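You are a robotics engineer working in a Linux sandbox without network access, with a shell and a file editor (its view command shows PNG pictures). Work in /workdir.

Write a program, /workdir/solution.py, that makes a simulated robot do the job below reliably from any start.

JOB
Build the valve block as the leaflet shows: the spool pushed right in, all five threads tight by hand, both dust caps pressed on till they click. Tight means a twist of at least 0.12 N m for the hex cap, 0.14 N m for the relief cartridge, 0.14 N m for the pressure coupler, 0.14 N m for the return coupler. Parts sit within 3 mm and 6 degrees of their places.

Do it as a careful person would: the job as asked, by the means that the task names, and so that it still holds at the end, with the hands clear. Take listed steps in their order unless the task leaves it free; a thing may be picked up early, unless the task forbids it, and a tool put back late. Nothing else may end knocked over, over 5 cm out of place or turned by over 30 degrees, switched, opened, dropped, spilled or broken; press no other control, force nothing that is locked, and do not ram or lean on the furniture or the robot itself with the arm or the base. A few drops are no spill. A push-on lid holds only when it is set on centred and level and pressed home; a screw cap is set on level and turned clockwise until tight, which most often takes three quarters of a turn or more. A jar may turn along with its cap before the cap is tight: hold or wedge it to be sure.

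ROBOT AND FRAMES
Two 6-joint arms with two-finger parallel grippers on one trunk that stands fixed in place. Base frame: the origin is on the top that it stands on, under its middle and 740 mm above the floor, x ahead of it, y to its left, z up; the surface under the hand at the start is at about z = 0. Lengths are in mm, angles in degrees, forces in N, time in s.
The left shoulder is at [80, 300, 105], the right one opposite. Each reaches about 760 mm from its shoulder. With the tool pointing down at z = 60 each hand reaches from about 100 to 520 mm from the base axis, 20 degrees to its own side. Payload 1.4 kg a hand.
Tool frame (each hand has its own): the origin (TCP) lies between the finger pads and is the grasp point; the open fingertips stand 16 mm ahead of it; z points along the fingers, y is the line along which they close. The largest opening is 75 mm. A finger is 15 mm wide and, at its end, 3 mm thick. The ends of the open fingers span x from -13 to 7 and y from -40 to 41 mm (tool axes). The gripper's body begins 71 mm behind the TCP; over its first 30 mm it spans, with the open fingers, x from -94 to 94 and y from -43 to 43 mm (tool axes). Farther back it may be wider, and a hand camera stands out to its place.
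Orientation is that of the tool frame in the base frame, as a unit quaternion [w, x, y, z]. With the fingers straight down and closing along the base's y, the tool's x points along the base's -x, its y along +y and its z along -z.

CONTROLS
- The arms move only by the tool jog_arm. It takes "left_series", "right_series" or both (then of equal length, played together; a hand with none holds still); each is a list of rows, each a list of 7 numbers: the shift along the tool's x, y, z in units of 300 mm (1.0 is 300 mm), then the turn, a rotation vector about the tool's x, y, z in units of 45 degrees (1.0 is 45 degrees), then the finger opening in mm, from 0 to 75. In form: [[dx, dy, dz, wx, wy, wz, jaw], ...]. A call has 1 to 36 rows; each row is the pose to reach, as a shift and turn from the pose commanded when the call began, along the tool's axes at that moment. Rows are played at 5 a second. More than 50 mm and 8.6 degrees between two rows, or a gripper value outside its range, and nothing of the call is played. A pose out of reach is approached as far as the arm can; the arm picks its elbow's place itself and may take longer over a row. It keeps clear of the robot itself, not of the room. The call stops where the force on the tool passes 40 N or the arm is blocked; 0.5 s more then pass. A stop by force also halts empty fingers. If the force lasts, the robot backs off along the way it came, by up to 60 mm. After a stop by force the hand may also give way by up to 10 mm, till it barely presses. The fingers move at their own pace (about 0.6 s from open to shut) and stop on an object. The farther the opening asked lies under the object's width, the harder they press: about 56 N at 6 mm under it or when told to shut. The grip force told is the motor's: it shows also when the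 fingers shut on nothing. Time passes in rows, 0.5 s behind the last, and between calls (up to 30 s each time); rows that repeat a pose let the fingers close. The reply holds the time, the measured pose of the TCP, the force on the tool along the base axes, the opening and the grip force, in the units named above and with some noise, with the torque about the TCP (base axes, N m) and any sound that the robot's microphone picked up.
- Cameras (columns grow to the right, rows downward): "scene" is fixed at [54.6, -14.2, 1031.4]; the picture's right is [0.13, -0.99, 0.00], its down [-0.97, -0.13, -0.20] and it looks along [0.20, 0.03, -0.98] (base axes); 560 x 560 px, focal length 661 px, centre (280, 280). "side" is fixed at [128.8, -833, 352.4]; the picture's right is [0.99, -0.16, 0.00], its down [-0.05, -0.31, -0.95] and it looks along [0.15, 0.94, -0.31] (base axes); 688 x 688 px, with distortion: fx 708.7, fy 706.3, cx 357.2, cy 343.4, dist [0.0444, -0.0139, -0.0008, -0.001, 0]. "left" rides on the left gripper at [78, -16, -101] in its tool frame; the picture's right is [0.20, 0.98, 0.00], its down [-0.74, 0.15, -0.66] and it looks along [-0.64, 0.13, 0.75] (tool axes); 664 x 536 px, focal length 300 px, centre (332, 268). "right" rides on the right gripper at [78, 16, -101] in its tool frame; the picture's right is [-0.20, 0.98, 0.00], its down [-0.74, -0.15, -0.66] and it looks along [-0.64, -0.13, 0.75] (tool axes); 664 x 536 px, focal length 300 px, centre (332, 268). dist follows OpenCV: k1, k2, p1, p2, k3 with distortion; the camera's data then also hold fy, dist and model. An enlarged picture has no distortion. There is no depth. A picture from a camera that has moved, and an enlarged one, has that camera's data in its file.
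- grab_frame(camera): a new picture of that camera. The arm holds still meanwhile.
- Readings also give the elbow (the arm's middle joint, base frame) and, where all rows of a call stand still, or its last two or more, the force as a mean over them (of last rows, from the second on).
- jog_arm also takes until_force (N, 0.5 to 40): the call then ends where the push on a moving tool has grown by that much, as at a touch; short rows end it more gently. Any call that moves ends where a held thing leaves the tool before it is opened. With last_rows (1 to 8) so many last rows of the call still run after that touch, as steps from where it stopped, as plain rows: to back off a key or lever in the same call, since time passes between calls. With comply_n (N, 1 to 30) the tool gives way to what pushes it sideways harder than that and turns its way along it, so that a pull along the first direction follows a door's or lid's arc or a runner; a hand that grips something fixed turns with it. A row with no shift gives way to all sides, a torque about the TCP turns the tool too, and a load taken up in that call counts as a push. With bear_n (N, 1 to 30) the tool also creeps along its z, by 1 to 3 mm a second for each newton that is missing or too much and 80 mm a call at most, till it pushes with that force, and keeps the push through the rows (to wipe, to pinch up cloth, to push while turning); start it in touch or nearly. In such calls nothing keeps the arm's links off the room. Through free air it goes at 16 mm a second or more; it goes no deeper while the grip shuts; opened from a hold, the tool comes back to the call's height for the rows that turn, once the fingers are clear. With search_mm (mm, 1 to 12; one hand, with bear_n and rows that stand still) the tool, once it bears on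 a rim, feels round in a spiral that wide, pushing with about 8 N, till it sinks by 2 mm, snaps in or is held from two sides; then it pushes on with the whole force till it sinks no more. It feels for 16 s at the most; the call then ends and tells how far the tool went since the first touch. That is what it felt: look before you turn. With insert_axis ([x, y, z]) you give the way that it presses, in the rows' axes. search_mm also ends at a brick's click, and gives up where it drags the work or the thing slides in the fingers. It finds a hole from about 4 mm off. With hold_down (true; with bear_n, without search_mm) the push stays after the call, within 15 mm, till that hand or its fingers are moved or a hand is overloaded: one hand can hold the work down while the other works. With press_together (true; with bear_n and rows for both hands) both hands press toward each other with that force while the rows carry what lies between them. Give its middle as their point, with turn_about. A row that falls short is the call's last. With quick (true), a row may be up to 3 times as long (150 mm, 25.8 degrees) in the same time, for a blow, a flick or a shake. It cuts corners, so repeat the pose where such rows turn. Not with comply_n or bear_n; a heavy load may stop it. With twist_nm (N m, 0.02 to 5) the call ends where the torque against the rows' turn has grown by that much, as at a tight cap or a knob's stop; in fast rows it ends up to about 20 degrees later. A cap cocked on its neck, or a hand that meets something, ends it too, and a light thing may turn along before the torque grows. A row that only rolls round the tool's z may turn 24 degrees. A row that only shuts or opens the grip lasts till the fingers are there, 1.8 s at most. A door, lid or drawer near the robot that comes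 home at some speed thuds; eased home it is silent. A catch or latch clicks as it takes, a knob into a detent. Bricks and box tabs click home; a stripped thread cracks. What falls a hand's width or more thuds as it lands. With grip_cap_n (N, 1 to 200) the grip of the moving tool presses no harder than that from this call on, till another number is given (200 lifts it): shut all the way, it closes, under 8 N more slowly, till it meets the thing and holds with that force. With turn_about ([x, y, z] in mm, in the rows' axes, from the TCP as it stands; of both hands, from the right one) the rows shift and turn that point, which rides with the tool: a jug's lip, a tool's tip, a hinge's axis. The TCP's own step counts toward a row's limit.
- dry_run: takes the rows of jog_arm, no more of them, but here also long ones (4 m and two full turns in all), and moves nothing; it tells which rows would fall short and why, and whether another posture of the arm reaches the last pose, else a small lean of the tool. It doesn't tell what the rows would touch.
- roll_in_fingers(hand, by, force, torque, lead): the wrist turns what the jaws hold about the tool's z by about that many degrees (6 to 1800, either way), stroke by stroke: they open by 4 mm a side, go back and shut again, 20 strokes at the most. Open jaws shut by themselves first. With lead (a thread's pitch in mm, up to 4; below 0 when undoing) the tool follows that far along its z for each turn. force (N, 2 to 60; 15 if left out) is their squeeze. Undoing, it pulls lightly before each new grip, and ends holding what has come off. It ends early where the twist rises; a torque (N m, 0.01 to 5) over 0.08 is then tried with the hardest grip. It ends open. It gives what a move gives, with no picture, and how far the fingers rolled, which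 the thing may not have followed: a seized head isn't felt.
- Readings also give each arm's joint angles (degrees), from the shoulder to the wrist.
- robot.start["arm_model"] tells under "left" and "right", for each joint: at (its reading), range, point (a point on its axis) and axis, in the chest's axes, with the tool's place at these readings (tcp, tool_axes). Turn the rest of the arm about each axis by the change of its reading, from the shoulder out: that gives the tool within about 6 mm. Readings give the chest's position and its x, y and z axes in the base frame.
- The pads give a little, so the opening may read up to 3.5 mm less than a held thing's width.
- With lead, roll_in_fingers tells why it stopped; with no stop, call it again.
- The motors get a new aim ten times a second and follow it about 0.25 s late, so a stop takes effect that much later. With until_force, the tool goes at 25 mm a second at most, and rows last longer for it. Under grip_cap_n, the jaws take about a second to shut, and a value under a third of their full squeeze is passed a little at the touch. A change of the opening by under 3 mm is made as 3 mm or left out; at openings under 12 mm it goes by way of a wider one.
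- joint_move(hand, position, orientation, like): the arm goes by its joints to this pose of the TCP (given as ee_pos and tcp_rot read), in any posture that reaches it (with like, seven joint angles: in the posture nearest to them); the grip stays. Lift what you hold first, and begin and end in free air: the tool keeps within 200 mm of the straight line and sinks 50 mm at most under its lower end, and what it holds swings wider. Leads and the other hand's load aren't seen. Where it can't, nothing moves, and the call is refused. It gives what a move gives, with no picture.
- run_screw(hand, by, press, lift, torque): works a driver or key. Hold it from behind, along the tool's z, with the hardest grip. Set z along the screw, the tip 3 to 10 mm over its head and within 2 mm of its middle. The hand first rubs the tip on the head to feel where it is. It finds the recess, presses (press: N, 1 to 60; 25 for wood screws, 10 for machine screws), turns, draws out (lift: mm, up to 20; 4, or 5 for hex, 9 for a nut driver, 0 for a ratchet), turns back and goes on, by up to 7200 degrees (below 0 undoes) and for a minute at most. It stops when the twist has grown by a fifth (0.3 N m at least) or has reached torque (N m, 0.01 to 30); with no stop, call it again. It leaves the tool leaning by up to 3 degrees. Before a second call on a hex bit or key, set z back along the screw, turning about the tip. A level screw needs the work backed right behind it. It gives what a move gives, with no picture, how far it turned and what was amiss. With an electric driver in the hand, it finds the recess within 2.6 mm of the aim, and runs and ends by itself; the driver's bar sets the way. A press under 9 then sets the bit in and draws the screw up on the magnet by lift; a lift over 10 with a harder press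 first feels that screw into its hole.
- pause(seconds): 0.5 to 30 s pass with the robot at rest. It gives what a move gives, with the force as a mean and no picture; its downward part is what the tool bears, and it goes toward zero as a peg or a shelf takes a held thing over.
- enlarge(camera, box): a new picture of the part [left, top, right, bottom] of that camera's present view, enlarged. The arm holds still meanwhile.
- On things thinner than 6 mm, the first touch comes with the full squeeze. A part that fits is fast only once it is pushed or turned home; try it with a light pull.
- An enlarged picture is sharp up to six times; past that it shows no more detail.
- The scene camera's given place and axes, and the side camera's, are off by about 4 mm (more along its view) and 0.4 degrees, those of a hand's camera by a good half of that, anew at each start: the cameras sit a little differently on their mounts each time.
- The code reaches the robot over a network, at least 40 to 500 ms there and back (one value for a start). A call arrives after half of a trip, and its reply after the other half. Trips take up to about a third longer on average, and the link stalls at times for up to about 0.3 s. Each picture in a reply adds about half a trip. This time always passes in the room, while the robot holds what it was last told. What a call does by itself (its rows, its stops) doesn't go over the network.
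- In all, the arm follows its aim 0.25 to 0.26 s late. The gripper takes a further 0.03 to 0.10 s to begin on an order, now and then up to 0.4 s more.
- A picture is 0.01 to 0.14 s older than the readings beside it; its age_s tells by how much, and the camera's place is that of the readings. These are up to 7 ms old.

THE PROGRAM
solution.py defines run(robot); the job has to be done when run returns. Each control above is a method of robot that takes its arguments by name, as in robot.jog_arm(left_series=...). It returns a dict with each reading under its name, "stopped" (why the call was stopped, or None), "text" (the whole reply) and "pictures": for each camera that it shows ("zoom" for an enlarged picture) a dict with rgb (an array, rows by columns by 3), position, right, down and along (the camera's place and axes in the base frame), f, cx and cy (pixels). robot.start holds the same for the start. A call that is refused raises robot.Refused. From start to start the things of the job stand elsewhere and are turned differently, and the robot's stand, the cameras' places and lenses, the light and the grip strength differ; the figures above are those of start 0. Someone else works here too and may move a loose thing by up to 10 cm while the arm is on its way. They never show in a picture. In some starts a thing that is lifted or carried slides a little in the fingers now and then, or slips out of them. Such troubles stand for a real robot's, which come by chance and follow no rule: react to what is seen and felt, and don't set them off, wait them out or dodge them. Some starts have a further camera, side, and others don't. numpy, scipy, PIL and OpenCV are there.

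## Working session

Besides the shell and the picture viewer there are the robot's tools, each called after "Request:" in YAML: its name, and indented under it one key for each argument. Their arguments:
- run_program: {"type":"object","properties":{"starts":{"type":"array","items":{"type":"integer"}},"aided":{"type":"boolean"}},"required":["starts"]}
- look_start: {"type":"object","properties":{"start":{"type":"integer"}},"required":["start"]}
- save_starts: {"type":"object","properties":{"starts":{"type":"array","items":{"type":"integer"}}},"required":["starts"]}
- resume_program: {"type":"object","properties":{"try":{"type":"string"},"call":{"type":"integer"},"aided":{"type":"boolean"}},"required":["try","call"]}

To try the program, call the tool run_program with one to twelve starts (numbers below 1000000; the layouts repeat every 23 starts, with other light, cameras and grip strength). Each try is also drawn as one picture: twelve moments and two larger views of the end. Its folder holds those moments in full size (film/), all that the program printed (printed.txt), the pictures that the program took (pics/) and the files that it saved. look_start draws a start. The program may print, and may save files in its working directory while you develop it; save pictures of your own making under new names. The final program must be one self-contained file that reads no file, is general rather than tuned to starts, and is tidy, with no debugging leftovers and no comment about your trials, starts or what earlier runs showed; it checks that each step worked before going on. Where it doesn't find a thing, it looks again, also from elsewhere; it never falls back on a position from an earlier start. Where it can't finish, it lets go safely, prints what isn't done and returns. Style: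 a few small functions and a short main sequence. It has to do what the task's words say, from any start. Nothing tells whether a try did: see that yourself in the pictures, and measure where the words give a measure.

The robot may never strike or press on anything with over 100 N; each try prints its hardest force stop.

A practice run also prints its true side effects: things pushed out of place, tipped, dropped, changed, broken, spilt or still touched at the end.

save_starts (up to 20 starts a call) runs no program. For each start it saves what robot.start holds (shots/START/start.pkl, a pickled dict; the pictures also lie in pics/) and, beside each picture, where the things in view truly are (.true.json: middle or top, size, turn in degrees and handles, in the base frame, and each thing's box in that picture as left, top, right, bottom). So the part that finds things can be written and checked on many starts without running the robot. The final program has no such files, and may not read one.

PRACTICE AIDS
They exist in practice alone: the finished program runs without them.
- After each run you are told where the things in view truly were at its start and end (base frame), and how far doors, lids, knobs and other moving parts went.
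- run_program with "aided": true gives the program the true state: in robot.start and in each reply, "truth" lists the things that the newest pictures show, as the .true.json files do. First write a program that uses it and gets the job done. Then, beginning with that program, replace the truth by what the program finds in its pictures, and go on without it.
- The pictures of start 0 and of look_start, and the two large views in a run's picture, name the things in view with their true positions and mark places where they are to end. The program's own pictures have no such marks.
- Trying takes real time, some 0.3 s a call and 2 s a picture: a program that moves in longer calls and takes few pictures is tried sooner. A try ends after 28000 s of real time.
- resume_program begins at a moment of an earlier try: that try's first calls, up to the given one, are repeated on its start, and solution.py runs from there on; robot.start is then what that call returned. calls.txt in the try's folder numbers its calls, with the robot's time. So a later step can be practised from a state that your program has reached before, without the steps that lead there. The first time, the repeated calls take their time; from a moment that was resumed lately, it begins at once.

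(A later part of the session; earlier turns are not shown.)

Request:
run_program:
  starts: [127,128,131,132,136,137,126,135,141,142,144,145]
  aided: true

```text
start 127: the program ran to its end; ended at 2718 s after 1203 calls; force stops 0; side effects: none; picture: runs/023_start127/film.png
truly, at the start (base frame, mm): poppet middle [335.0, 387.0, 9.0], turned 172.0 degrees; poppet spring middle [314.0, 430.0, 8.0], turned -158.0 degrees; poppet middle [172.0, 253.0, 9.0], turned -41.0 degrees; poppet spring middle [337.0, 308.0, 8.0], turned 114.0 degrees; control spool middle [225.0, -218.0, 23.0], turned 180.0 degrees; hex cap middle [411.0, 166.0, 10.0], turned 103.0 degrees; hex cap middle [428.0, 112.0, 10.0], turned -52.0 degrees; relief cartridge middle [80.0, -122.0, 13.0], turned 22.0 degrees; pressure coupler middle [79.0, -37.0, 12.0], turned -7.0 degrees; return coupler middle [136.0, -4.0, 14.0], turned 171.0 degrees; dust cap middle [147.0, 420.0, 9.0], turned 98.0 degrees; dust cap middle [385.0, 320.0, 11.0], turned -125.0 degrees; valve block middle [275.0, 30.0, 34.0], turned -90.0 degrees; leaflet middle [573.0, 19.0, 133.0], turned -89.0 degrees; seal box middle [703.0, 445.0, 30.0], turned -100.0 degrees; carton middle [695.0, -480.0, 55.0], turned -89.0 degrees
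truly, at the end (base frame, mm): poppet middle [247.0, 32.0, 27.0], turned 30.0 degrees; poppet spring middle [247.0, 82.0, 44.0], turned 66.0 degrees; poppet middle [247.0, 83.0, 27.0], turned 168.0 degrees; poppet spring middle [246.0, 32.0, 44.0], turned 54.0 degrees; control spool middle [275.0, -28.0, 38.0], turned 180.0 degrees; hex cap middle [247.0, 32.0, 62.0], turned 119.0 degrees; hex cap middle [247.0, 82.0, 62.0], turned 9.0 degrees; relief cartridge middle [247.0, -20.0, 69.0], turned -138.0 degrees; pressure coupler middle [304.0, 60.0, 72.0], turned -140.0 degrees; return coupler middle [304.0, 0.0, 77.0], turned 110.0 degrees; dust cap middle [304.0, 60.0, 88.0], turned -45.0 degrees; dust cap middle [304.0, 0.0, 105.0], turned 180.0 degrees; valve block middle [275.0, 30.0, 34.0], turned -90.0 degrees
relief cartridge at RV: the left arm was stopped: it fell short
pressure coupler at P: the right arm was stopped: it fell short

start 128: the program ran to its end; ended at 4148 s after 2076 calls; force stops 0; side effects: none; picture: runs/023_start128/film.png
truly, at the start (base frame, mm): poppet middle [339.0, 133.0, 9.0], turned 144.0 degrees; poppet spring middle [355.0, 411.0, 8.0], turned 99.0 degrees; poppet middle [172.0, 15.0, 9.0], turned -168.0 degrees; poppet spring middle [423.0, 109.0, 8.0], turned 107.0 degrees; control spool middle [225.0, -218.0, 23.0], turned 180.0 degrees; hex cap middle [395.0, 217.0, 10.0], turned 30.0 degrees; hex cap middle [406.0, 160.0, 10.0], turned -148.0 degrees; relief cartridge middle [276.0, -217.0, 13.0], turned 160.0 degrees; pressure coupler middle [404.0, -149.0, 12.0], turned -1.0 degrees; return coupler middle [413.0, -67.0, 14.0], turned -8.0 degrees; dust cap middle [141.0, 283.0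, 9.0], turned -2.0 degrees; dust cap middle [461.0, 221.0, 11.0], turned -122.0 degrees; valve block middle [275.0, 30.0, 34.0], turned -90.0 degrees; leaflet middle [582.0, -40.0, 133.0], turned -96.0 degrees; seal box middle [703.0, 445.0, 30.0], turned -100.0 degrees; carton middle [695.0, -480.0, 55.0], turned -89.0 degrees
truly, at the end (base frame, mm): poppet middle [247.0, 82.0, 27.0], turned 19.0 degrees; poppet spring middle [248.0, 33.0, 44.0], turned 49.0 degrees; poppet middle [247.0, 33.0, 27.0], turned -126.0 degrees; poppet spring middle [248.0, 83.0, 44.0], turned 134.0 degrees; control spool middle [275.0, -28.0, 38.0], turned 180.0 degrees; hex cap middle [247.0, 82.0, 62.0], turned -50.0 degrees; hex cap middle [247.0, 32.0, 62.0], turned 166.0 degrees; relief cartridge middle [247.0, -20.0, 69.0], turned 101.0 degrees; pressure coupler middle [304.0, 60.0, 72.0], turned 80.0 degrees; return coupler middle [304.0, 0.0, 77.0], turned -148.0 degrees; dust cap middle [141.0, 283.0, 9.0], turned -2.0 degrees; dust cap middle [461.0, 221.0, 11.0], turned -122.0 degrees; valve block middle [275.0, 30.0, 34.0], turned -90.0 degrees
red dust cap at P: neither hand can take the red dust cap to its place
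red dust cap at P: neither hand can take the red dust cap to its place
red dust cap at P: neither hand can take the red dust cap to its place
red dust cap at P: neither hand can take the red dust cap to its place
red dust cap at P: neither hand can take the red dust cap to its place
red dust cap at P: neither hand can take the red dust cap to its place
red dust cap at P: neither hand can take the red dust cap to its place
red dust cap at P: neither hand can take the red dust cap to its place
red dust cap at P: neither hand can take the red dust cap to its place
red dust cap at P: neither hand can take the red dust cap to its place
red dust cap at P: neither hand can take the red dust cap to its place
red dust cap at P: neither hand can take the red dust cap to its place
Giving up: the red dust cap at P could not be fitted. Not done: red dust cap at P, blue dust cap at T.

start 131: the program ran to its end; ended at 2204 s after 1164 calls; force stops 0; side effects: none; picture: runs/023_start131/film.png
truly, at the start (base frame, mm): poppet middle [360.0, 236.0, 9.0], turned 105.0 degrees; poppet spring middle [328.0, 370.0, 8.0], turned -51.0 degrees; poppet middle [206.0, 29.0, 9.0], turned 54.0 degrees; poppet spring middle [78.0, 483.0, 8.0], turned 166.0 degrees; control spool middle [175.0, -68.0, 23.0], turned 180.0 degrees; hex cap middle [344.0, 328.0, 10.0], turned -44.0 degrees; hex cap middle [317.0, 479.0, 10.0], turned 98.0 degrees; relief cartridge middle [70.0, 81.0, 13.0], turned 9.0 degrees; pressure coupler middle [421.0, -18.0, 12.0], turned -154.0 degrees; return coupler middle [369.0, 129.0, 14.0], turned -11.0 degrees; dust cap middle [16.0, 443.0, 9.0], turned 172.0 degrees; dust cap middle [230.0, 612.0, 11.0], turned -88.0 degrees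; leaflet middle [525.0, 239.0, 133.0], turned -94.0 degrees; valve block middle [225.0, 180.0, 34.0], turned -90.0 degrees; carton middle [645.0, -330.0, 55.0], turned -89.0 degrees; seal box middle [653.0, 595.0, 30.0], turned -100.0 degrees
truly, at the end (base frame, mm): poppet middle [197.0, 182.0, 27.0], turned 155.0 degrees; poppet spring middle [196.0, 182.0, 44.0], turned -17.0 degrees; poppet middle [197.0, 232.0, 27.0], turned 114.0 degrees; poppet spring middle [197.0, 232.0, 44.0], turned 68.0 degrees; control spool middle [225.0, 122.0, 38.0], turned 180.0 degrees; hex cap middle [197.0, 182.0, 62.0], turned -160.0 degrees; hex cap middle [197.0, 232.0, 62.0], turned 25.0 degrees; relief cartridge middle [197.0, 130.0, 69.0], turned 98.0 degrees; pressure coupler middle [254.0, 210.0, 72.0], turned -130.0 degrees; return coupler middle [254.0, 150.0, 77.0], turned -130.0 degrees; dust cap middle [254.0, 210.0, 88.0], turned 18.0 degrees; dust cap middle [254.0, 150.0, 105.0], turned -173.0 degrees; valve block middle [225.0, 180.0, 34.0], turned -90.0 degrees; leaflet middle [525.0, 239.0, 133.0], turned -94.0 degrees
pressure coupler at P: the right arm was stopped: it fell short

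start 132: the program ran to its end; ended at 2314 s after 1172 calls; force stops 0; side effects: none; picture: runs/023_start132/film.png
truly, at the start (base frame, mm): poppet middle [284.0, 135.0, 9.0], turned 79.0 degrees; poppet spring middle [375.0, 32.0, 8.0], turned -177.0 degrees; poppet middle [411.0, 38.0, 9.0], turned -154.0 degrees; poppet spring middle [162.0, 228.0, 8.0], turned -95.0 degrees; control spool middle [225.0, -218.0, 23.0], turned 180.0 degrees; hex cap middle [411.0, 212.0, 10.0], turned 61.0 degrees; hex cap middle [396.0, 150.0, 10.0], turned -95.0 degrees; relief cartridge middle [389.0, -281.0, 13.0], turned 114.0 degrees; pressure coupler middle [122.0, 41.0, 12.0], turned 160.0 degrees; return coupler middle [131.0, -131.0, 14.0], turned 1.0 degrees; dust cap middle [170.0, 311.0, 9.0], turned 144.0 degrees; dust cap middle [380.0, 394.0, 11.0], turned 173.0 degrees; leaflet middle [578.0, 116.0, 133.0], turned -87.0 degrees; valve block middle [275.0, 30.0, 34.0], turned -90.0 degrees; seal box middle [703.0, 445.0, 30.0], turned -100.0 degrees; carton middle [695.0, -480.0, 55.0], turned -89.0 degrees
truly, at the end (base frame, mm): poppet middle [247.0, 32.0, 27.0], turned 51.0 degrees; poppet spring middle [247.0, 32.0, 44.0], turned -136.0 degrees; poppet middle [247.0, 82.0, 27.0], turned -150.0 degrees; poppet spring middle [247.0, 83.0, 44.0], turned -67.0 degrees; control spool middle [275.0, -28.0, 38.0], turned 180.0 degrees; hex cap middle [247.0, 82.0, 62.0], turned 10.0 degrees; hex cap middle [247.0, 32.0, 62.0], turned -110.0 degrees; relief cartridge middle [247.0, -20.0, 69.0], turned 99.0 degrees; pressure coupler middle [304.0, 60.0, 72.0], turned -20.0 degrees; return coupler middle [304.0, 0.0, 77.0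], turned -150.0 degrees; dust cap middle [304.0, 60.0, 88.0], turned -85.0 degrees; dust cap middle [304.0, 0.0, 105.0], turned 98.0 degrees; valve block middle [275.0, 30.0, 34.0], turned -90.0 degrees; leaflet middle [578.0, 116.0, 133.0], turned -87.0 degrees
relief cartridge at RV: the relief cartridge isn't where it was

start 136: the program crashed; ended at 4725 s after 2202 calls; force stops 0; side effects: valve red is still touched; picture: runs/023_start136/film.png
truly, at the start (base frame, mm): poppet middle [318.0, 135.0, 9.0], turned 96.0 degrees; poppet spring middle [279.0, 255.0, 8.0], turned -109.0 degrees; poppet middle [235.0, 98.0, 9.0], turned -171.0 degrees; poppet spring middle [300.0, -106.0, 10.0], turned 149.0 degrees; control spool middle [175.0, -268.0, 23.0], turned 180.0 degrees; hex cap middle [390.0, 225.0, 10.0], turned -2.0 degrees; hex cap middle [336.0, 60.0, 10.0], turned 58.0 degrees; relief cartridge middle [177.0, 90.0, 13.0], turned 132.0 degrees; pressure coupler middle [347.0, -9.0, 12.0], turned 98.0 degrees; return coupler middle [57.0, -136.0, 14.0], turned 44.0 degrees; dust cap middle [41.0, 178.0, 9.0], turned -59.0 degrees; dust cap middle [132.0, 351.0, 11.0], turned 157.0 degrees; leaflet middle [530.0, -76.0, 133.0], turned -96.0 degrees; seal box middle [653.0, 395.0, 30.0], turned -100.0 degrees; valve block middle [225.0, -20.0, 34.0], turned -90.0 degrees; carton middle [645.0, -530.0, 55.0], turned -89.0 degrees
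truly, at the end (base frame, mm): poppet middle [197.0, 33.0, 27.0], turned 74.0 degrees; poppet spring middle [198.0, -17.0, 44.0], turned -30.0 degrees; poppet middle [197.0, -18.0, 27.0], turned 86.0 degrees; poppet spring middle [197.0, 33.0, 44.0], turned 179.0 degrees; control spool middle [225.0, -78.0, 38.0], turned 180.0 degrees; hex cap middle [197.0, -18.0, 62.0], turned -75.0 degrees; hex cap middle [197.0, 32.0, 62.0], turned 81.0 degrees; relief cartridge middle [197.0, -70.0, 69.0], turned -150.0 degrees; pressure coupler middle [254.0, 10.0, 72.0], turned -140.0 degrees; return coupler middle [254.0, -50.0, 77.0], turned -150.0 degrees; dust cap middle [254.0, 10.0, 89.0], turned -77.0 degrees; dust cap middle [132.0, 351.0, 11.0], turned 157.0 degrees; valve block middle [225.0, -20.0, 34.0], turned -90.0 degrees; leaflet middle [530.0, -76.0, 133.0], turned -96.0 degrees
return coupler at T: the right arm was stopped: it fell short
return coupler at T: the right arm was stopped: it fell short
red dust cap at P: the left arm was stopped: stopped in row 28 (left hand): the arm was blocked (arm near the robot's body); the commanded pose is now the measured one
red dust cap at P: the left arm was stopped: it fell short
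red dust cap at P: the left arm was stopped: it fell short
red dust cap at P: the left arm was stopped: it fell short
red dust cap at P: the left arm was stopped: it fell short
red dust cap at P: the right arm finds no free way
red dust cap at P: the left arm was stopped: it fell short
red dust cap at P: the right arm was stopped: it fell short
red dust cap at P: the left arm was stopped: it fell short
red dust cap at P: the right arm was stopped: it fell short
red dust cap at P: the right arm was stopped: it fell short
Traceback (most recent call last):
  File "solution.py", line 1659, in run
    build(bench, todo[0])
    ~~~~~^^^^^^^^^^^^^^^^
  File "solution.py", line 1634, in build
    felt = work(bench, step, mouth, part)
  File "solution.py", line 1501, in bring
    set_in(bench, arm, step, mouth)
    ~~~~~~^^^^^^^^^^^^^^^^^^^^^^^^^
  File "solution.py", line 1485, in set_in
    feed(arm, step, seeming)
    ~~~~^^^^^^^^^^^^^^^^^^^^
  File "solution.py", line 1461, in feed
    log("   feed F", force, "stride", round(stride, 1), "sway", sway, twist(inv(mouth) @ align(mouth, arm.tool() @ arm.hold))[:5], arm.reply[arm.name + "_force"]) #dbg
    ~~~^^^^^^^^^^^^^^^^^^^^^^^^^^^^^^^^^^^^^^^^^^^^^^^^^^^^^^^^^^^^^^^^^^^^^^^^^^^^^^^^^^^^^^^^^^^^^^^^^^^^^^^^^^^^^^^^^^^^^^^^^^^^^^^^^^^^^^^^^^^^^^^^^^^^^^^^^^^
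  File "solution.py", line 1675, in log
    if time.time()-T0>7500 and 'over' not in DEV: DEV['over']=1;raise RuntimeError('time cap')
                                                                ^^^^^^^^^^^^^^^^^^^^^^^^^^^^^^
RuntimeError: time cap

start 137: the program ran to its end; ended at 2624 s after 1174 calls; force stops 0; side effects: none; picture: runs/023_start137/film.png
truly, at the start (base frame, mm): poppet middle [148.0, 430.0, 9.0], turned -47.0 degrees; poppet spring middle [189.0, 388.0, 8.0], turned -43.0 degrees; poppet middle [276.0, 350.0, 9.0], turned 17.0 degrees; poppet spring middle [141.0, 119.0, 8.0], turned 69.0 degrees; control spool middle [225.0, -168.0, 23.0], turned 180.0 degrees; hex cap middle [387.0, 379.0, 10.0], turned -103.0 degrees; hex cap middle [405.0, 130.0, 10.0], turned -176.0 degrees; relief cartridge middle [155.0, -160.0, 13.0], turned -169.0 degrees; pressure coupler middle [278.0, -153.0, 12.0], turned 150.0 degrees; return coupler middle [395.0, -45.0, 14.0], turned 82.0 degrees; dust cap middle [141.0, 281.0, 9.0], turned 80.0 degrees; dust cap middle [146.0, 353.0, 11.0], turned 54.0 degrees; leaflet middle [590.0, 127.0, 133.0], turned -89.0 degrees; valve block middle [275.0, 80.0, 34.0], turned -90.0 degrees; carton middle [695.0, -430.0, 55.0], turned -89.0 degrees; seal box middle [703.0, 495.0, 30.0], turned -100.0 degrees
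truly, at the end (base frame, mm): poppet middle [247.0, 82.0, 27.0], turned 136.0 degrees; poppet spring middle [247.0, 132.0, 44.0], turned -118.0 degrees; poppet middle [247.0, 132.0, 27.0], turned 62.0 degrees; control spool middle [275.0, 22.0, 38.0], turned 180.0 degrees; hex cap middle [247.0, 82.0, 62.0], turned -171.0 degrees; hex cap middle [247.0, 132.0, 62.0], turned -160.0 degrees; relief cartridge middle [247.0, 30.0, 69.0], turned 101.0 degrees; pressure coupler middle [304.0, 110.0, 72.0], turned -20.0 degrees; return coupler middle [304.0, 50.0, 77.0], turned -150.0 degrees; dust cap middle [304.0, 110.0, 88.0], turned -95.0 degrees; dust cap middle [304.0, 50.0, 105.0], turned -172.0 degrees; valve block middle [275.0, 80.0, 34.0], turned -90.0 degrees; leaflet middle [590.0, 127.0, 133.0], turned -89.0 degrees

start 126: the program ran to its end; ended at 2506 s after 1295 calls; force stops 0; side effects: none; picture: runs/023_start126/film.png
truly, at the start (base frame, mm): poppet middle [206.0, 29.0, 9.0], turned -92.0 degrees; poppet spring middle [161.0, 15.0, 8.0], turned 3.0 degrees; poppet middle [136.0, -27.0, 9.0], turned -83.0 degrees; poppet spring middle [265.0, -216.0, 8.0], turned -24.0 degrees; control spool middle [225.0, -318.0, 23.0], turned 180.0 degrees; hex cap middle [354.0, 257.0, 10.0], turned 83.0 degrees; hex cap middle [383.0, -40.0, 10.0], turned 173.0 degrees; relief cartridge middle [158.0, -75.0, 13.0], turned 164.0 degrees; pressure coupler middle [423.0, -372.0, 12.0], turned -141.0 degrees; return coupler middle [421.0, -178.0, 14.0], turned 2.0 degrees; dust cap middle [123.0, 157.0, 9.0], turned -85.0 degrees; dust cap middle [135.0, 207.0, 11.0], turned -33.0 degrees; valve block middle [275.0, -70.0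, 34.0], turned -90.0 degrees; leaflet middle [586.0, -58.0, 133.0], turned -90.0 degrees; seal box middle [703.0, 345.0, 30.0], turned -100.0 degrees; seal box middle [695.0, 480.0, 30.0], turned -94.0 degrees
truly, at the end (base frame, mm): poppet middle [247.0, -67.0, 27.0], turned 174.0 degrees; poppet spring middle [247.0, -17.0, 44.0], turned -15.0 degrees; poppet middle [247.0, -17.0, 27.0], turned -180.0 degrees; poppet spring middle [248.0, -68.0, 44.0], turned 70.0 degrees; control spool middle [275.0, -128.0, 38.0], turned 180.0 degrees; hex cap middle [247.0, -18.0, 62.0], turned 60.0 degrees; hex cap middle [247.0, -68.0, 62.0], turned -180.0 degrees; relief cartridge middle [247.0, -120.0, 69.0], turned 90.0 degrees; pressure coupler middle [304.0, -40.0, 72.0], turned 79.0 degrees; return coupler middle [304.0, -100.0, 77.0], turned -171.0 degrees; dust cap middle [304.0, -40.0, 88.0], turned -122.0 degrees; dust cap middle [304.0, -100.0, 105.0], turned -8.0 degrees; valve block middle [275.0, -70.0, 34.0], turned -90.0 degrees

start 135: the program ran to its end; ended at 2592 s after 1283 calls; force stops 0; side effects: none; picture: runs/023_start135/film.png
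truly, at the start (base frame, mm): poppet middle [166.0, 503.0, 9.0], turned 133.0 degrees; poppet spring middle [192.0, 157.0, 7.0], turned -100.0 degrees; poppet middle [237.0, 248.0, 7.0], turned 2.0 degrees; poppet spring middle [390.0, 118.0, 8.0], turned -150.0 degrees; control spool middle [225.0, -118.0, 23.0], turned 180.0 degrees; hex cap middle [404.0, 279.0, 10.0], turned -102.0 degrees; hex cap middle [421.0, 200.0, 10.0], turned 156.0 degrees; relief cartridge middle [394.0, 25.0, 13.0], turned 64.0 degrees; pressure coupler middle [268.0, -89.0, 12.0], turned -95.0 degrees; return coupler middle [65.0, -105.0, 14.0], turned 51.0 degrees; dust cap middle [142.0, 292.0, 9.0], turned -18.0 degrees; dust cap middle [258.0, 405.0, 12.0], turned 75.0 degrees; valve block middle [275.0, 130.0, 34.0], turned -90.0 degrees; leaflet middle [583.0, 158.0, 133.0], turned -86.0 degrees; carton middle [695.0, -380.0, 55.0], turned -89.0 degrees; seal box middle [703.0, 545.0, 30.0], turned -100.0 degrees
truly, at the end (base frame, mm): poppet middle [248.0, 183.0, 27.0], turned -10.0 degrees; poppet spring middle [246.0, 132.0, 44.0], turned -166.0 degrees; poppet middle [247.0, 132.0, 27.0], turned 23.0 degrees; poppet spring middle [248.0, 182.0, 44.0], turned -166.0 degrees; control spool middle [275.0, 72.0, 38.0], turned 180.0 degrees; hex cap middle [247.0, 132.0, 62.0], turned -39.0 degrees; hex cap middle [247.0, 182.0, 62.0], turned -164.0 degrees; relief cartridge middle [247.0, 80.0, 69.0], turned -140.0 degrees; pressure coupler middle [304.0, 160.0, 72.0], turned -150.0 degrees; return coupler middle [304.0, 100.0, 77.0], turned -164.0 degrees; dust cap middle [304.0, 160.0, 88.0], turned -4.0 degrees; dust cap middle [304.0, 100.0, 105.0], turned 147.0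 degrees; valve block middle [275.0, 130.0, 34.0], turned -90.0 degrees; leaflet middle [583.0, 158.0, 133.0], turned -86.0 degrees
red dust cap at P: the left arm was stopped: it fell short

start 141: the program ran to its end; ended at 3239 s after 1356 calls; force stops 0; side effects: none; picture: runs/023_start141/film.png
truly, at the start (base frame, mm): poppet middle [157.0, 141.0, 9.0], turned 149.0 degrees; poppet spring middle [378.0, 108.0, 8.0], turned 127.0 degrees; poppet middle [222.0, -75.0, 9.0], turned 118.0 degrees; poppet spring middle [277.0, -73.0, 7.0], turned 169.0 degrees; control spool middle [225.0, -218.0, 23.0], turned 180.0 degrees; hex cap middle [376.0, 282.0, 10.0], turned 86.0 degrees; hex cap middle [375.0, 152.0, 10.0], turned -173.0 degrees; relief cartridge middle [127.0, 1.0, 13.0], turned -80.0 degrees; pressure coupler middle [276.0, -212.0, 12.0], turned -24.0 degrees; return coupler middle [412.0, -93.0, 14.0], turned 21.0 degrees; dust cap middle [204.0, 335.0, 9.0], turned 66.0 degrees; dust cap middle [145.0, 280.0, 11.0], turned -72.0 degrees; leaflet middle [590.0, 79.0, 133.0], turned -87.0 degrees; valve block middle [275.0, 30.0, 34.0], turned -90.0 degrees; seal box middle [703.0, 445.0, 30.0], turned -100.0 degrees; carton middle [695.0, -480.0, 55.0], turned -89.0 degrees
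truly, at the end (base frame, mm): poppet middle [247.0, 82.0, 27.0], turned -125.0 degrees; poppet spring middle [247.0, 83.0, 44.0], turned 133.0 degrees; poppet middle [247.0, 32.0, 27.0], turned 153.0 degrees; poppet spring middle [246.0, 32.0, 44.0], turned -86.0 degrees; control spool middle [275.0, -28.0, 38.0], turned 180.0 degrees; hex cap middle [247.0, 82.0, 62.0], turned 10.0 degrees; hex cap middle [247.0, 32.0, 62.0], turned 34.0 degrees; relief cartridge middle [247.0, -20.0, 69.0], turned 100.0 degrees; pressure coupler middle [304.0, 60.0, 72.0], turned -30.0 degrees; return coupler middle [304.0, 0.0, 77.0], turned -150.0 degrees; dust cap middle [304.0, 60.0, 88.0], turned -34.0 degrees; dust cap middle [304.0, 0.0, 105.0], turned 93.0 degrees; valve block middle [275.0, 30.0, 34.0], turned -90.0 degrees
pressure coupler at P: the right arm was stopped: stopped in row 6 (right hand): the held thing left the tool; the commanded pose is now the measured one

start 142: the program ran to its end; ended at 2225 s after 1181 calls; force stops 0; side effects: none; picture: runs/023_start142/film.png
truly, at the start (base frame, mm): poppet middle [109.0, 18.0, 9.0], turned 98.0 degrees; poppet spring middle [318.0, 344.0, 8.0], turned -175.0 degrees; poppet middle [348.0, 196.0, 9.0], turned -160.0 degrees; poppet spring middle [320.0, 247.0, 8.0], turned 33.0 degrees; control spool middle [175.0, -168.0, 23.0], turned 180.0 degrees; hex cap middle [403.0, 277.0, 10.0], turned 36.0 degrees; hex cap middle [222.0, 203.0, 11.0], turned -140.0 degrees; relief cartridge middle [341.0, -49.0, 13.0], turned -173.0 degrees; pressure coupler middle [348.0, 60.0, 12.0], turned 144.0 degrees; return coupler middle [181.0, -68.0, 14.0], turned 41.0 degrees; dust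 cap middle [164.0, 406.0, 9.0], turned -114.0 degrees; dust cap middle [208.0, 477.0, 11.0], turned 46.0 degrees; leaflet middle [494.0, 29.0, 133.0], turned -89.0 degrees; carton middle [645.0, -430.0, 55.0], turned -89.0 degrees; valve block middle [225.0, 80.0, 34.0], turned -90.0 degrees; seal box middle [653.0, 495.0, 30.0], turned -100.0 degrees
truly, at the end (base frame, mm): poppet middle [197.0, 132.0, 27.0], turned 130.0 degrees; poppet spring middle [197.0, 82.0, 44.0], turned 115.0 degrees; poppet middle [197.0, 82.0, 27.0], turned -105.0 degrees; poppet spring middle [197.0, 133.0, 44.0], turned -30.0 degrees; control spool middle [225.0, 22.0, 38.0], turned 180.0 degrees; hex cap middle [197.0, 82.0, 62.0], turned -20.0 degrees; hex cap middle [197.0, 132.0, 62.0], turned -30.0 degrees; relief cartridge middle [197.0, 30.0, 69.0], turned -40.0 degrees; pressure coupler middle [254.0, 110.0, 72.0], turned -20.0 degrees; return coupler middle [254.0, 50.0, 77.0], turned -149.0 degrees; dust cap middle [254.0, 110.0, 88.0], turned 115.0 degrees; dust cap middle [254.0, 50.0, 105.0], turned -62.0 degrees; valve block middle [225.0, 80.0, 34.0], turned -90.0 degrees; leaflet middle [494.0, 29.0, 133.0], turned -89.0 degrees

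start 144: the program ran to its end; ended at 2474 s after 1458 calls; force stops 0; side effects: none; picture: runs/023_start144/film.png
truly, at the start (base frame, mm): poppet middle [289.0, -139.0, 9.0], turned 130.0 degrees; poppet spring middle [401.0, -303.0, 8.0], turned 179.0 degrees; poppet middle [313.0, 69.0, 9.0], turned -99.0 degrees; poppet spring middle [304.0, 115.0, 8.0], turned 72.0 degrees; control spool middle [225.0, -518.0, 23.0], turned 180.0 degrees; hex cap middle [325.0, -48.0, 18.0], turned -90.0 degrees; hex cap middle [325.0, -102.0, 18.0], turned -90.0 degrees; relief cartridge middle [385.0, -392.0, 13.0], turned -118.0 degrees; pressure coupler middle [424.0, -566.0, 12.0], turned 84.0 degrees; return coupler middle [95.0, -461.0, 14.0], turned -21.0 degrees; dust cap middle [153.0, -14.0, 9.0], turned 92.0 degrees; dust cap middle [200.0, 62.0, 11.0], turned 37.0 degrees; leaflet middle [541.0, -272.0, 133.0], turned -93.0 degrees; valve block middle [275.0, -270.0, 34.0], turned -90.0 degrees; seal box middle [695.0, 280.0, 30.0], turned -94.0 degrees; clip box middle [545.0, 600.0, 30.0], turned -99.0 degrees
truly, at the end (base frame, mm): poppet middle [248.0, -217.0, 27.0], turned 130.0 degrees; poppet spring middle [248.0, -217.0, 44.0], turned 94.0 degrees; poppet middle [248.0, -268.0, 27.0], turned 179.0 degrees; poppet spring middle [247.0, -267.0, 44.0], turned 37.0 degrees; control spool middle [275.0, -328.0, 38.0], turned 0.0 degrees; hex cap middle [247.0, -268.0, 62.0], turned -110.0 degrees; hex cap middle [247.0, -218.0, 62.0], turned -161.0 degrees; relief cartridge middle [247.0, -320.0, 69.0], turned 50.0 degrees; pressure coupler middle [304.0, -240.0, 72.0], turned 42.0 degrees; return coupler middle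 [304.0, -300.0, 77.0], turned 61.0 degrees; dust cap middle [304.0, -240.0, 88.0], turned 26.0 degrees; dust cap middle [304.0, -300.0, 105.0], turned -74.0 degrees; valve block middle [275.0, -270.0, 34.0], turned -90.0 degrees; leaflet middle [541.0, -272.0, 133.0], turned -93.0 degrees
poppet at CV1: the poppet at CV1 doesn't go in
hex cap at CV2: the right arm was stopped: stopped in row 7 (right hand): the held thing left the tool; the commanded pose is now the measured one

start 145: the program ran to its end; ended at 2696 s after 1275 calls; force stops 0; side effects: none; picture: runs/023_start145/film.png
truly, at the start (base frame, mm): poppet middle [391.0, 10.0, 9.0], turned -19.0 degrees; poppet spring middle [327.0, 42.0, 8.0], turned -102.0 degrees; poppet middle [181.0, 223.0, 9.0], turned -110.0 degrees; poppet spring middle [341.0, 281.0, 8.0], turned 47.0 degrees; control spool middle [225.0, -318.0, 23.0], turned 180.0 degrees; hex cap middle [325.0, 152.0, 18.0], turned -90.0 degrees; hex cap middle [379.0, 52.0, 10.0], turned 145.0 degrees; relief cartridge middle [466.0, -234.0, 13.0], turned 114.0 degrees; pressure coupler middle [380.0, -147.0, 12.0], turned 53.0 degrees; return coupler middle [113.0, -145.0, 14.0], turned -41.0 degrees; dust cap middle [72.0, 97.0, 9.0], turned -97.0 degrees; dust cap middle [109.0, 162.0, 11.0], turned -40.0 degrees; valve block middle [275.0, -70.0, 34.0], turned -90.0 degrees; leaflet middle [533.0, 49.0, 133.0], turned -85.0 degrees; seal box middle [703.0, 345.0, 30.0], turned -100.0 degrees; seal box middle [695.0, 480.0, 30.0], turned -94.0 degrees
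truly, at the end (base frame, mm): poppet middle [247.0, -68.0, 27.0], turned -111.0 degrees; poppet spring middle [247.0, -18.0, 44.0], turned -45.0 degrees; poppet spring middle [247.0, -67.0, 44.0], turned -17.0 degrees; control spool middle [275.0, -128.0, 38.0], turned 180.0 degrees; hex cap middle [247.0, -68.0, 62.0], turned 156.0 degrees; hex cap middle [247.0, -18.0, 62.0], turned 70.0 degrees; relief cartridge middle [247.0, -120.0, 69.0], turned 90.0 degrees; pressure coupler middle [304.0, -40.0, 72.0], turned 90.0 degrees; return coupler middle [304.0, -100.0, 77.0], turned 174.0 degrees; dust cap middle [304.0, -40.0, 88.0], turned -139.0 degrees; dust cap middle [304.0, -100.0, 105.0], turned -94.0 degrees; valve block middle [275.0, -70.0, 34.0], turned -90.0 degrees; leaflet middle [533.0, 49.0, 133.0], turned -85.0 degrees
relief cartridge at RV: the relief cartridge isn't where it was
pressure coupler at P: the right arm was stopped: stopped in row 7 (right hand): the held thing left the tool; the commanded pose is now the measured one
```

```bash
cd /workdir && tmp/L 023_start128 200 | awk '/== red/{p=1} p' | head -70; tmp/L 023_start128 200 | grep -n '==\|!!' | head -60
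```

```text
3622/245 == red dust cap at P
3629/246 rivals [('red ', 0, 0.8, 1.09), ('red ', 178, 0.5, 0.72), ('red ', 90, 0.28, 0.19)]
3629/246 #169 red dust cap 1.09
3631/248 direct left 3069.074559239273
3697/300 any grasp left 1555.8273795836387 95.50476761840754 3060.2683178255984
3703/305 any grasp right 1555.8273795836387 95.50476761840754 3060.0965231461687
3703/305 !! setback neither hand can take the red dust cap to its place
3729/307 rivals [('red ', 0, 0.81, 1.05), ('red ', 178, 0.53, 0.88), ('red ', 90, 0.3, 0.28)]
3729/307 #170 red dust cap 1.05
3729/307 direct left 3074.659474673519
3791/364 any grasp left 1562.7712571798065 70.50476761840754 3060.019873874634
3796/369 any grasp right 1562.7712571798065 70.50476761840754 3060.760541728194
3796/369 !! setback neither hand can take the red dust cap to its place
3823/371 rivals [('red ', 1, 0.8, 1.15), ('red ', 1, 0.7, 0.75), ('red ', 178, 0.52, 0.88)]
3823/371 #171 red dust cap 1.15
3824/372 direct left 3080.6371495351145
3878/423 any grasp left 1563.9088588343934 45.50476761840754 3060.297598102887
3882/427 any grasp right 1563.9088588343934 45.50476761840754 3061.7474269050504
3882/427 !! setback neither hand can take the red dust cap to its place
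3912/429 rivals [('red ', 1, 0.76, 1.09), ('red ', 178, 0.48, 0.78), ('red ', 90, 0.25, 0.21)]
3912/429 #172 red dust cap 1.09
3913/430 direct left 3078.0296927442587
3965/478 any grasp left 1567.9126210258246 45.50476761840754 3060.354299297135
3969/482 any grasp right 1567.9126210258246 45.50476761840754 3061.169426968081
3969/482 !! setback neither hand can take the red dust cap to its place
4005/483 #173 tile
4008/486 guess blue dust cap 0.21 [340.5 -138.5 11.]
4013/487 rivals [('blue', 59, 0.16, 0.25), ('blue', 0, 0.12, 0.16), ('blue', 60, 0.12, 0.15)]
4013/487 #174 blue dust cap 0.25
4013/487 guess blue dust cap 0.19 [335. 174.9 20.]
4015/488 rivals [('blue', 91, 0.13, 0.14), ('blue', 61, 0.13, 0.1), ('blue', 61, 0.13, 0.08)]
4015/488 #175 blue dust cap 0.14
4015/488 guess blue dust cap 0.18 [307.5 -138.6 11.]
4018/489 rivals [('blue', 1, 0.13, 0.17), ('blue', 59, 0.11, 0.2), ('blue', 90, 0.11, 0.13)]
4018/489 #176 blue dust cap 0.17
4018/489 guess blue dust cap 0.18 [300.2 -159.6 30.9]
4021/490 rivals [('blue', 89, 0.12, 0.16), ('blue', 60, 0.12, 0.16), ('blue', 60, 0.1, 0.1)]
4021/490 #177 blue dust cap 0.16
4021/490 guess blue dust cap 0.17 [336.2 -156.5 29.8]
4025/491 rivals [('blue', 61, 0.1, 0.17), ('blue', 89, 0.07, 0.1), ('blue', 61, 0.07, 0.1)]
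4025/491 #178 blue dust cap 0.17
4025/491 guess blue dust cap 0.15 [284. 173.2 21.9]
4028/492 rivals [('blue', 89, 0.12, 0.15), ('blue', 89, 0.08, 0.1), ('blue', 61, 0.06, 0.08)]
4028/492 #179 blue dust cap 0.15
4028/492 survey [265.1 6.7 60.] 34 224 1
4034/493 #180 tile
4035/494 guess blue dust cap 0.22 [216.5 171.6 20.]
4038/495 rivals [('blue', 91, 0.14, 0.17), ('blue', 0, 0.14, 0.17), ('blue', 61, 0.13, 0.19)]
4038/495 #181 blue dust cap 0.17
4038/495 guess blue dust cap 0.17 [211.8 249.6 20.8]
4042/496 rivals [('blue', 90, 0.12, 0.2), ('blue', 89, 0.1, 0.14), ('blue', 61, 0.1, 0.12)]
4042/496 #182 blue dust cap 0.20
4042/496 survey [310.1 6.9 60.] 13 190 1
4048/497 #183 tile
4049/498 guess red dust cap 0.86 [138.2 277.8 9.]
4053/499 rivals [('red ', 0, 0.82, 1.32), ('red ', 88, 0.57, 0.84), ('red ', 177, 0.56, 0.94)]
4053/499 #184 red dust cap 1.32
4053/499 survey [309.8 96.9 60.] 20 177 1
4061/499 #185 tile
4062/501 guess blue dust cap 0.2 [217.7 -173.4 22.]
4065/501 rivals [('blue', 60, 0.15, 0.21), ('blue', 89, 0.14, 0.18), ('blue', 1, 0.14, 0.17)]
4065/501 #186 blue dust cap 0.21
4066/501 survey [175.2 -38.6 -0.] 21 157 1
4076/502 #187 tile
4077/502 guess blue dust cap 0.24 [221. -237.9 12.9]
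4079/503 rivals [('blue', 88, 0.26, 0.46), ('blue', 89, 0.22, 0.32), ('blue', 88, 0.17, 0.2)]
4079/503 #188 blue dust cap 0.46
4079/503 survey [265.7 -173.3 0.] 12 136 1
4089/504 #189 tile
4091/505 guess blue dust cap 0.19 [336.2 260.5 12.9]
172:657/103 == poppet at CV1
211:767/110 == poppet at CV2
249:855/116 == spring at CV1
287:939/122 == spring at CV2
325:1016/127 == hex cap at CV1
386:1434/134 == hex cap at CV2
436:1841/140 !! lag [52.4 27.3 80.6 74.3 0.3 74.5] [53. 27.7 80.1 73.6 -0.1 68.8] [0. 0. 0. 0. 0. 0.]
437:1844/140 !! short right [52.4 27.3 80.6 74.3 0.3 74.5] [52.9 27.7 80.2 73.5 -0.1 68.9] None
439:1852/140 !! lag [52.2 25.6 83.1 73.5 0.3 83.7] [53. 26.4 81.9 73. 0.5 76.2] [0. 0. 0. 0. 0. 0.]
440:1855/140 !! short right [52.2 25.6 83.1 73.5 0.3 83.7] [53. 26.4 81.9 73. 0.6 76.6] None
442:1862/140 !! lag [52.1 24.2 85.1 72.9 -0.5 91.4] [52.9 24.8 84.5 72. 0.1 85.1] [0. 0. 0. 0. 0. 0.]
443:1866/140 !! short right [52.1 24.2 85.1 72.9 -0.5 91.4] [52.9 24.8 84.5 72.1 0.1 85.4] None
459:1921/142 == relief cartridge at RV
526:2491/197 !! lag [-56.4 23. 80.5 70.5 0.2 -69.1] [-55.8 22.6 81.4 70.1 0.2 -72.8] [0. 0. 0. 0. 0. 0.]
529:2515/197 !! lag [-57.9 26.7 75.1 72.2 0.5 -46.4] [-57. 26.5 75.7 71.6 0.3 -50.] [0. 0. 0. 0. 0. 0.]
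545:2582/202 == spool at the side bore
591:2734/211 == pressure coupler at P
641:3167/227 !! lag [-41.6 18.1 87.9 68.3 0.3 -54.] [-40.9 18. 88.4 68.2 0.1 -56.8] [0. 0. 0. 0. 0. 0.]
644:3186/227 !! lag [-43.8 21. 83.9 69.3 0.1 -31.] [-43.2 20.7 84.6 68.9 -0. -33.9] [0. 0. 0. 0. 0. 0.]
660:3237/229 == return coupler at T
721:3622/245 == red dust cap at P
727:3703/305 !! setback neither hand can take the red dust cap to its place
733:3796/369 !! setback neither hand can take the red dust cap to its place
739:3882/427 !! setback neither hand can take the red dust cap to its place
745:3969/482 !! setback neither hand can take the red dust cap to its place
857:4341/554 !! view failed left [-136. 2.7 114.8 81.7 7.1 -11.4]
865:4456/628 !! setback neither hand can take the red dust cap to its place
992:4914/761 !! setback neither hand can take the red dust cap to its place
1112:5312/874 !! setback neither hand can take the red dust cap to its place
1217:5716/984 !! setback neither hand can take the red dust cap to its place
1318:6091/1094 !! setback neither hand can take the red dust cap to its place
1428:6471/1205 !! setback neither hand can take the red dust cap to its place
1530:6766/1249 !! lag [-69.5 52.1 24.9 81.2 33.5 -59.8] [-69.3 50.9 27.4 79.8 33.1 -59.5] [0. 0. 0. 0. 0. 0.]
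1546:6879/1306 !! setback neither hand can take the red dust cap to its place
1659:7268/1408 !! setback neither hand can take the red dust cap to its place
1660:7295/1408 !! giving up the red dust cap at P could not be fitted
```

```bash
cd /workdir && tmp/L 023_start136 230 | grep -n '==\|!!' | head -90
```

```text
178:690/105 == poppet at CV1
216:767/112 == poppet at CV2
255:866/120 == spring at CV1
297:962/126 == spring at CV2
335:1049/132 == hex cap at CV1
386:1413/138 !! lag [-68.4 14.5 97.4 68.3 -0.3 50.4] [-67.2 15.1 96.7 68.1 -0.2 43.6] [0. 0. 0. 0. 0. 0.]
387:1415/138 !! short left [-68.4 14.5 97.4 68.3 -0.3 50.4] [-67.2 15.1 96.7 68.2 -0.2 43.7] None
389:1422/138 !! lag [-69.1 13.5 98.6 68.1 -0.7 57.4] [-67.9 14.1 97.9 67.8 -0.1 50.7] [0. 0. 0. 0. 0. 0.]
390:1424/138 !! short left [-69.1 13.5 98.6 68.1 -0.7 57.4] [-67.9 14.1 97.9 67.8 -0.1 51.] None
392:1430/138 !! lag [-69.7 12.4 100. 67.8 -0.7 64.8] [-68.6 13.1 99.2 67.8 -0.3 59.1] [0. 0. 0. 0. 0. 0.]
393:1433/138 !! short left [-69.7 12.4 100. 67.8 -0.7 64.8] [-68.6 13.1 99.2 67.8 -0.3 59.4] None
409:1479/139 == hex cap at CV2
459:1858/148 !! lag [59.7 17.2 94.5 67.2 -1.9 26.6] [60.8 17.7 94. 67. -1.9 20.4] [0. 0. 0. 0. 0. 0.]
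460:1861/148 !! short right [59.7 17.2 94.5 67.2 -1.9 26.6] [60.8 17.7 94. 67. -1.9 20.5] None
462:1868/148 !! lag [58.8 16.5 95.4 67. -2.2 34.] [59.9 16.9 94.9 66.3 -1.9 27.] [0. 0. 0. 0. 0. 0.]
463:1871/148 !! short right [58.8 16.5 95.4 67. -2.2 34.] [59.8 16.9 95. 66.3 -2. 27.4] None
465:1877/148 !! lag [58. 15.7 96.5 66.8 -2.4 41.2] [58.8 16.1 96. 65.8 -1.7 35.3] [0. 0. 0. 0. 0. 0.]
466:1880/148 !! short right [58. 15.7 96.5 66.8 -2.4 41.2] [58.7 16.1 96. 65.8 -1.7 35.5] None
482:1935/150 == relief cartridge at RV
565:2519/186 == spool at the side bore
615:2680/199 == pressure coupler at P
693:3276/270 !! lag [63.6 24.3 80.9 74.5 -1.7 -66.8] [64.1 24. 81.5 74.4 -2.3 -69.6] [0. 0. 0. 0. 0. 0.]
696:3296/270 !! lag [61.9 28.1 75.3 76.2 -1.7 -42.7] [62.5 27.6 76.3 75.7 -2. -45.6] [0. 0. 0. 0. 0. 0.]
703:3335/270 !! lag [63.5 24.7 80.3 74.6 -1.7 -64.3] [64. 24.3 81. 74.4 -2.3 -67.] [0. 0. 0. 0. 0. 0.]
720:3398/272 == return coupler at T
728:3425/280 !! lag [81.9 -31.9 149.7 50.4 -16.2 -49.9] [81.9 -33. 147.2 53.8 -16.4 -50.1] [0. 0. 0. 0. 0. 0.]
729:3426/280 !! short right [81.9 -31.9 149.7 50.4 -16.2 -49.9] [81.9 -33. 147.2 53.7 -16.4 -50.1] row 4 (row 4: the arm would meet the robot's body; short by 4.0 mm and 0.0 degrees)
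730:3427/280 !! setback the right arm was stopped: it fell short
738:3448/284 !! lag [58.2 -19.1 146.9 57.3 -38.6 -72.1] [57.9 -20.4 145.2 60.2 -38.1 -72.2] [0. 0. 0. 0. 0. 0.]
739:3450/284 !! short right [58.2 -19.1 146.9 57.3 -38.6 -72.1] [57.9 -20.4 145.2 60.2 -38.1 -72.2] row 5 (row 5: the arm would meet the robot's body; short by 9.0 mm and 0.0 degrees)
740:3451/284 !! setback the right arm was stopped: it fell short
806:3851/333 !! lag [57.6 15.6 90.9 73.3 -1.6 -50.5] [58.3 15.1 91.5 73.1 -1.9 -53.5] [0. 0. 0. 0. 0. 0.]
808:3861/333 !! lag [56.5 17.1 89. 73.7 -1.8 -39.7] [57.1 16.7 89.5 73.7 -2. -42.3] [0. 0. 0. 0. 0. 0.]
824:3916/336 == red dust cap at P
831:3942/340 !! setback the left arm was stopped: stopped in row 28 (left hand): the arm was blocked (arm near the robot's body); the commanded pose is now the measured one
837:3957/344 !! short left [-122.5 -15. 136.6 71. -10.3 47.4] [-124.8 -15.6 134.7 70.3 -10.9 49.1] row 7 (row 7: the arm would meet the robot's body; short by 14.0 mm and 4.0 degrees)
838:3958/344 !! setback the left arm was stopped: it fell short
846:4010/368 !! short left [-131.7 -1. 134.4 74.1 -19.2 39.1] [-132. -1.9 131.9 75.9 -21.4 41.] row 6 (row 6: the arm would meet the robot's body; short by 10.0 mm and 2.0 degrees)
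847:4011/368 !! setback the left arm was stopped: it fell short
855:4056/385 !! short left [-85.5 -15.6 135. 66.9 2.7 -8.9] [-86.3 -16.9 133.7 67.6 1.7 -10.1] row 29 (row 29: the arm would meet the robot's body; short by 6.0 mm and 2.0 degrees)
858:4060/385 !! lag [-87.5 -12.8 142. 56.8 1.7 -10.9] [-86.6 -16.3 134.5 66.7 1.6 -10.3] [0. 0. 0. 0. 0. 0.]
859:4061/385 !! short left [-87.5 -12.8 142. 56.8 1.7 -10.9] [-86.6 -16.3 134.5 66.6 1.6 -10.3] row 1 (row 1: the arm would meet the robot's body; short by 4.0 mm and 0.0 degrees)
860:4062/386 !! setback the left arm was stopped: it fell short
1001:4573/529 !! short left [-130.2 -7. 135.4 73. -16.1 43.] [-131.5 -9.3 134.2 71.7 -16.7 43.4] row 16 (row 16: the arm would meet the robot's body; short by 11.0 mm and 4.0 degrees)
1002:4574/529 !! setback the left arm was stopped: it fell short
1134:5018/644 !! setback the right arm finds no free way
1257:5419/713 !! short left [-139.7 -3.6 137. 74.3 -22.1 43.2] [-139.8 -5.3 135.7 73.3 -23.8 42.4] row 7 (row 7: the arm would meet the robot's body; short by 7.0 mm and 3.0 degrees)
1258:5420/713 !! setback the left arm was stopped: it fell short
1359:5722/777 !! view failed right [72.9 18.3 82. 46.9 -33. 112.4]
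1360:5731/786 !! view failed right [83.5 13.1 88. 40.8 -16.1 113.9]
1361:5741/796 !! view failed right [70.2 30.9 60.3 63. -38.4 66.2]
1372:5828/814 !! view failed right [159.5 10.1 131.2 76. -11.7 33.8]
1382:5941/854 !! lag [94.2 34.9 74.8 48.4 9.5 28.9] [87.7 32.5 74.2 50.3 8.9 29.5] [0. 0. 0. 0. 0. 0.]
1383:5942/854 !! short right [94.2 34.9 74.8 48.4 9.5 28.9] [87.6 32.6 74.2 50.2 8.8 29.5] row 2 (row 2: the arm would meet the robot's body; short by 21.0 mm and 2.0 degrees)
1384:5943/854 !! setback the right arm was stopped: it fell short
1385:5955/862 !! view failed right [39.7 -17.9 99.6 81.9 -14.6 86.1]
1386:5964/871 !! view failed right [33.2 -8.9 102.8 77. -20.3 71.3]
1387:5975/883 !! view failed right [42.7 -5.5 97.2 79.3 -11.3 78.3]
1388:5985/892 !! view failed right [40. 6. 91.7 79.6 -14.9 53.5]
1389:5998/905 !! view failed right [38.3 -17. 100. 81. -15.2 91.8]
1390:6008/915 !! view failed right [27.9 -1.2 98.3 81.1 -25.6 70.3]
1510:6487/1054 !! short left [-89.1 -20.9 136.9 66.4 -1.5 -15.] [-87.3 -21.4 135.6 65.7 -0.3 -13.9] row 9 (row 9: the arm would meet the robot's body; short by 7.0 mm and 2.0 degrees)
1511:6488/1054 !! setback the left arm was stopped: it fell short
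1618:6765/1111 !! view failed right [161.1 -6.5 139.2 69.8 -11.8 18.9]
1638:6957/1184 !! lag [94.7 30.6 82.9 40.1 13.1 31.6] [94.9 29.3 81.1 42.3 15.5 34.7] [0. 0. 0. 0. 0. 0.]
1639:6959/1184 !! short right [94.7 30.6 82.9 40.1 13.1 31.6] [94.9 29.3 81.1 42.3 15.5 34.7] row 31 (row 31: the arm would meet the robot's body; short by 13.0 mm and 4.0 degrees)
1640:6959/1184 !! setback the right arm was stopped: it fell short
1759:7351/1278 !! lag [-13.7 -8.6 111.8 -4.1 -0.6 35.5] [96.7 25.7 91.9 30.4 19. 31.6] [0. 0. 0. 0. 0. 0.]
1760:7353/1278 !! short right [-13.7 -8.6 111.8 -4.1 -0.6 35.5] [96.7 25.7 91.9 30.4 19. 31.6] row 1 (row 1: the arm would meet the robot's body; short by 26.0 mm and 5.0 degrees)
1761:7353/1278 !! resync refused [96.7 25.7 91.9 30.4 19. 31.6]
1762:7353/1278 !! setback the right arm was stopped: it fell short
1763:7384/1286 !! lag [4.4 -27.7 85.3 -49.2 42.6 60.4] [-0.4 -28.6 85.4 -44.5 42.9 67.] [0. 0. 0. 0. 0. 0.]
1764:7386/1286 !! short right [4.4 -27.7 85.3 -49.2 42.6 60.4] [-0.4 -28.6 85.5 -44.5 42.9 66.8] None
```

```bash
cd /workdir && tmp/L 023_start128 230 | sed -n '150,172p'; tmp/S 023_start128 3 520 169 170 173 183 184 185
```

```text
609/96 guess spring 0.15 [361.8 410.1 6.8]
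618/98 rivals [('spri', 1, 0.63, 1.49), ('spri', 92, 0.47, 1.04), ('spri', 87, 0.45, 1.04)]
618/98 #49 spring 1.49
618/98 survey [207.9 242.9 9.] 15 115 9
628/98 #50 tile
647/102 guess hex cap 0.5 [394. 212.1 9.5]
657/103 rivals [('hex ', 0, 0.63, 1.18), ('hex ', 178, 0.37, 0.46), ('hex ', 64, 0.21, 0.25)]
657/103 #51 hex cap 1.18
657/103 survey [388. 198.6 0.] 15 100 11
657/103 part return coupler 0.94 0.98 [96.8 134.7 14.9] 87 [-0.2 -3.3 0.9]
657/103 part hex cap 0.62 1.13 [-129.5 128.7 9.2] 1 [0.5 -2.3 -0.8]
657/103 part poppet 0.37 1.0 [-103.3 62.3 9.3] 2 [-0.3 -1.7 0.3]
657/103 part poppet 0.32 0.94 [14.2 -106.1 10.8] 6 [-0.8 -3.1 1.8]
657/103 part spring 0.69 1.57 [-78.4 145.3 7.5] 3 [0.6 -2.7 -0.5]
657/103 part blue dust cap 0.73 1.34 [-189.4 182.2 10.] 3 [1.6 -3.8 -1.]
657/103 part pressure coupler 0.56 1.24 [179.5 129.7 11.1] 91 [0.5 0.7 -0.9]
657/103 part relief cartridge 0.54 1.05 [247.4 0.5 13.5] 90 [0.4 -0.5 0.5]
657/103 part spool 0.68 1.07 [247.9 -49.2 23.4] 90 [-0.1 0.8 0.4]
657/103 part red dust cap 0.81 1.28 [-253.7 -137.5 13.] 2 [-0.7 -3.5 4.]
657/103 part spring 0.63 1.49 [-380.3 75.3 7.7] 2 [0.7 -4.7 -0.3]
657/103 part hex cap 0.63 1.18 [-186.9 117.2 9.5] 1 [0.1 -2.8 -0.5]
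657/103 memory 310
657/103 == poppet at CV1
```

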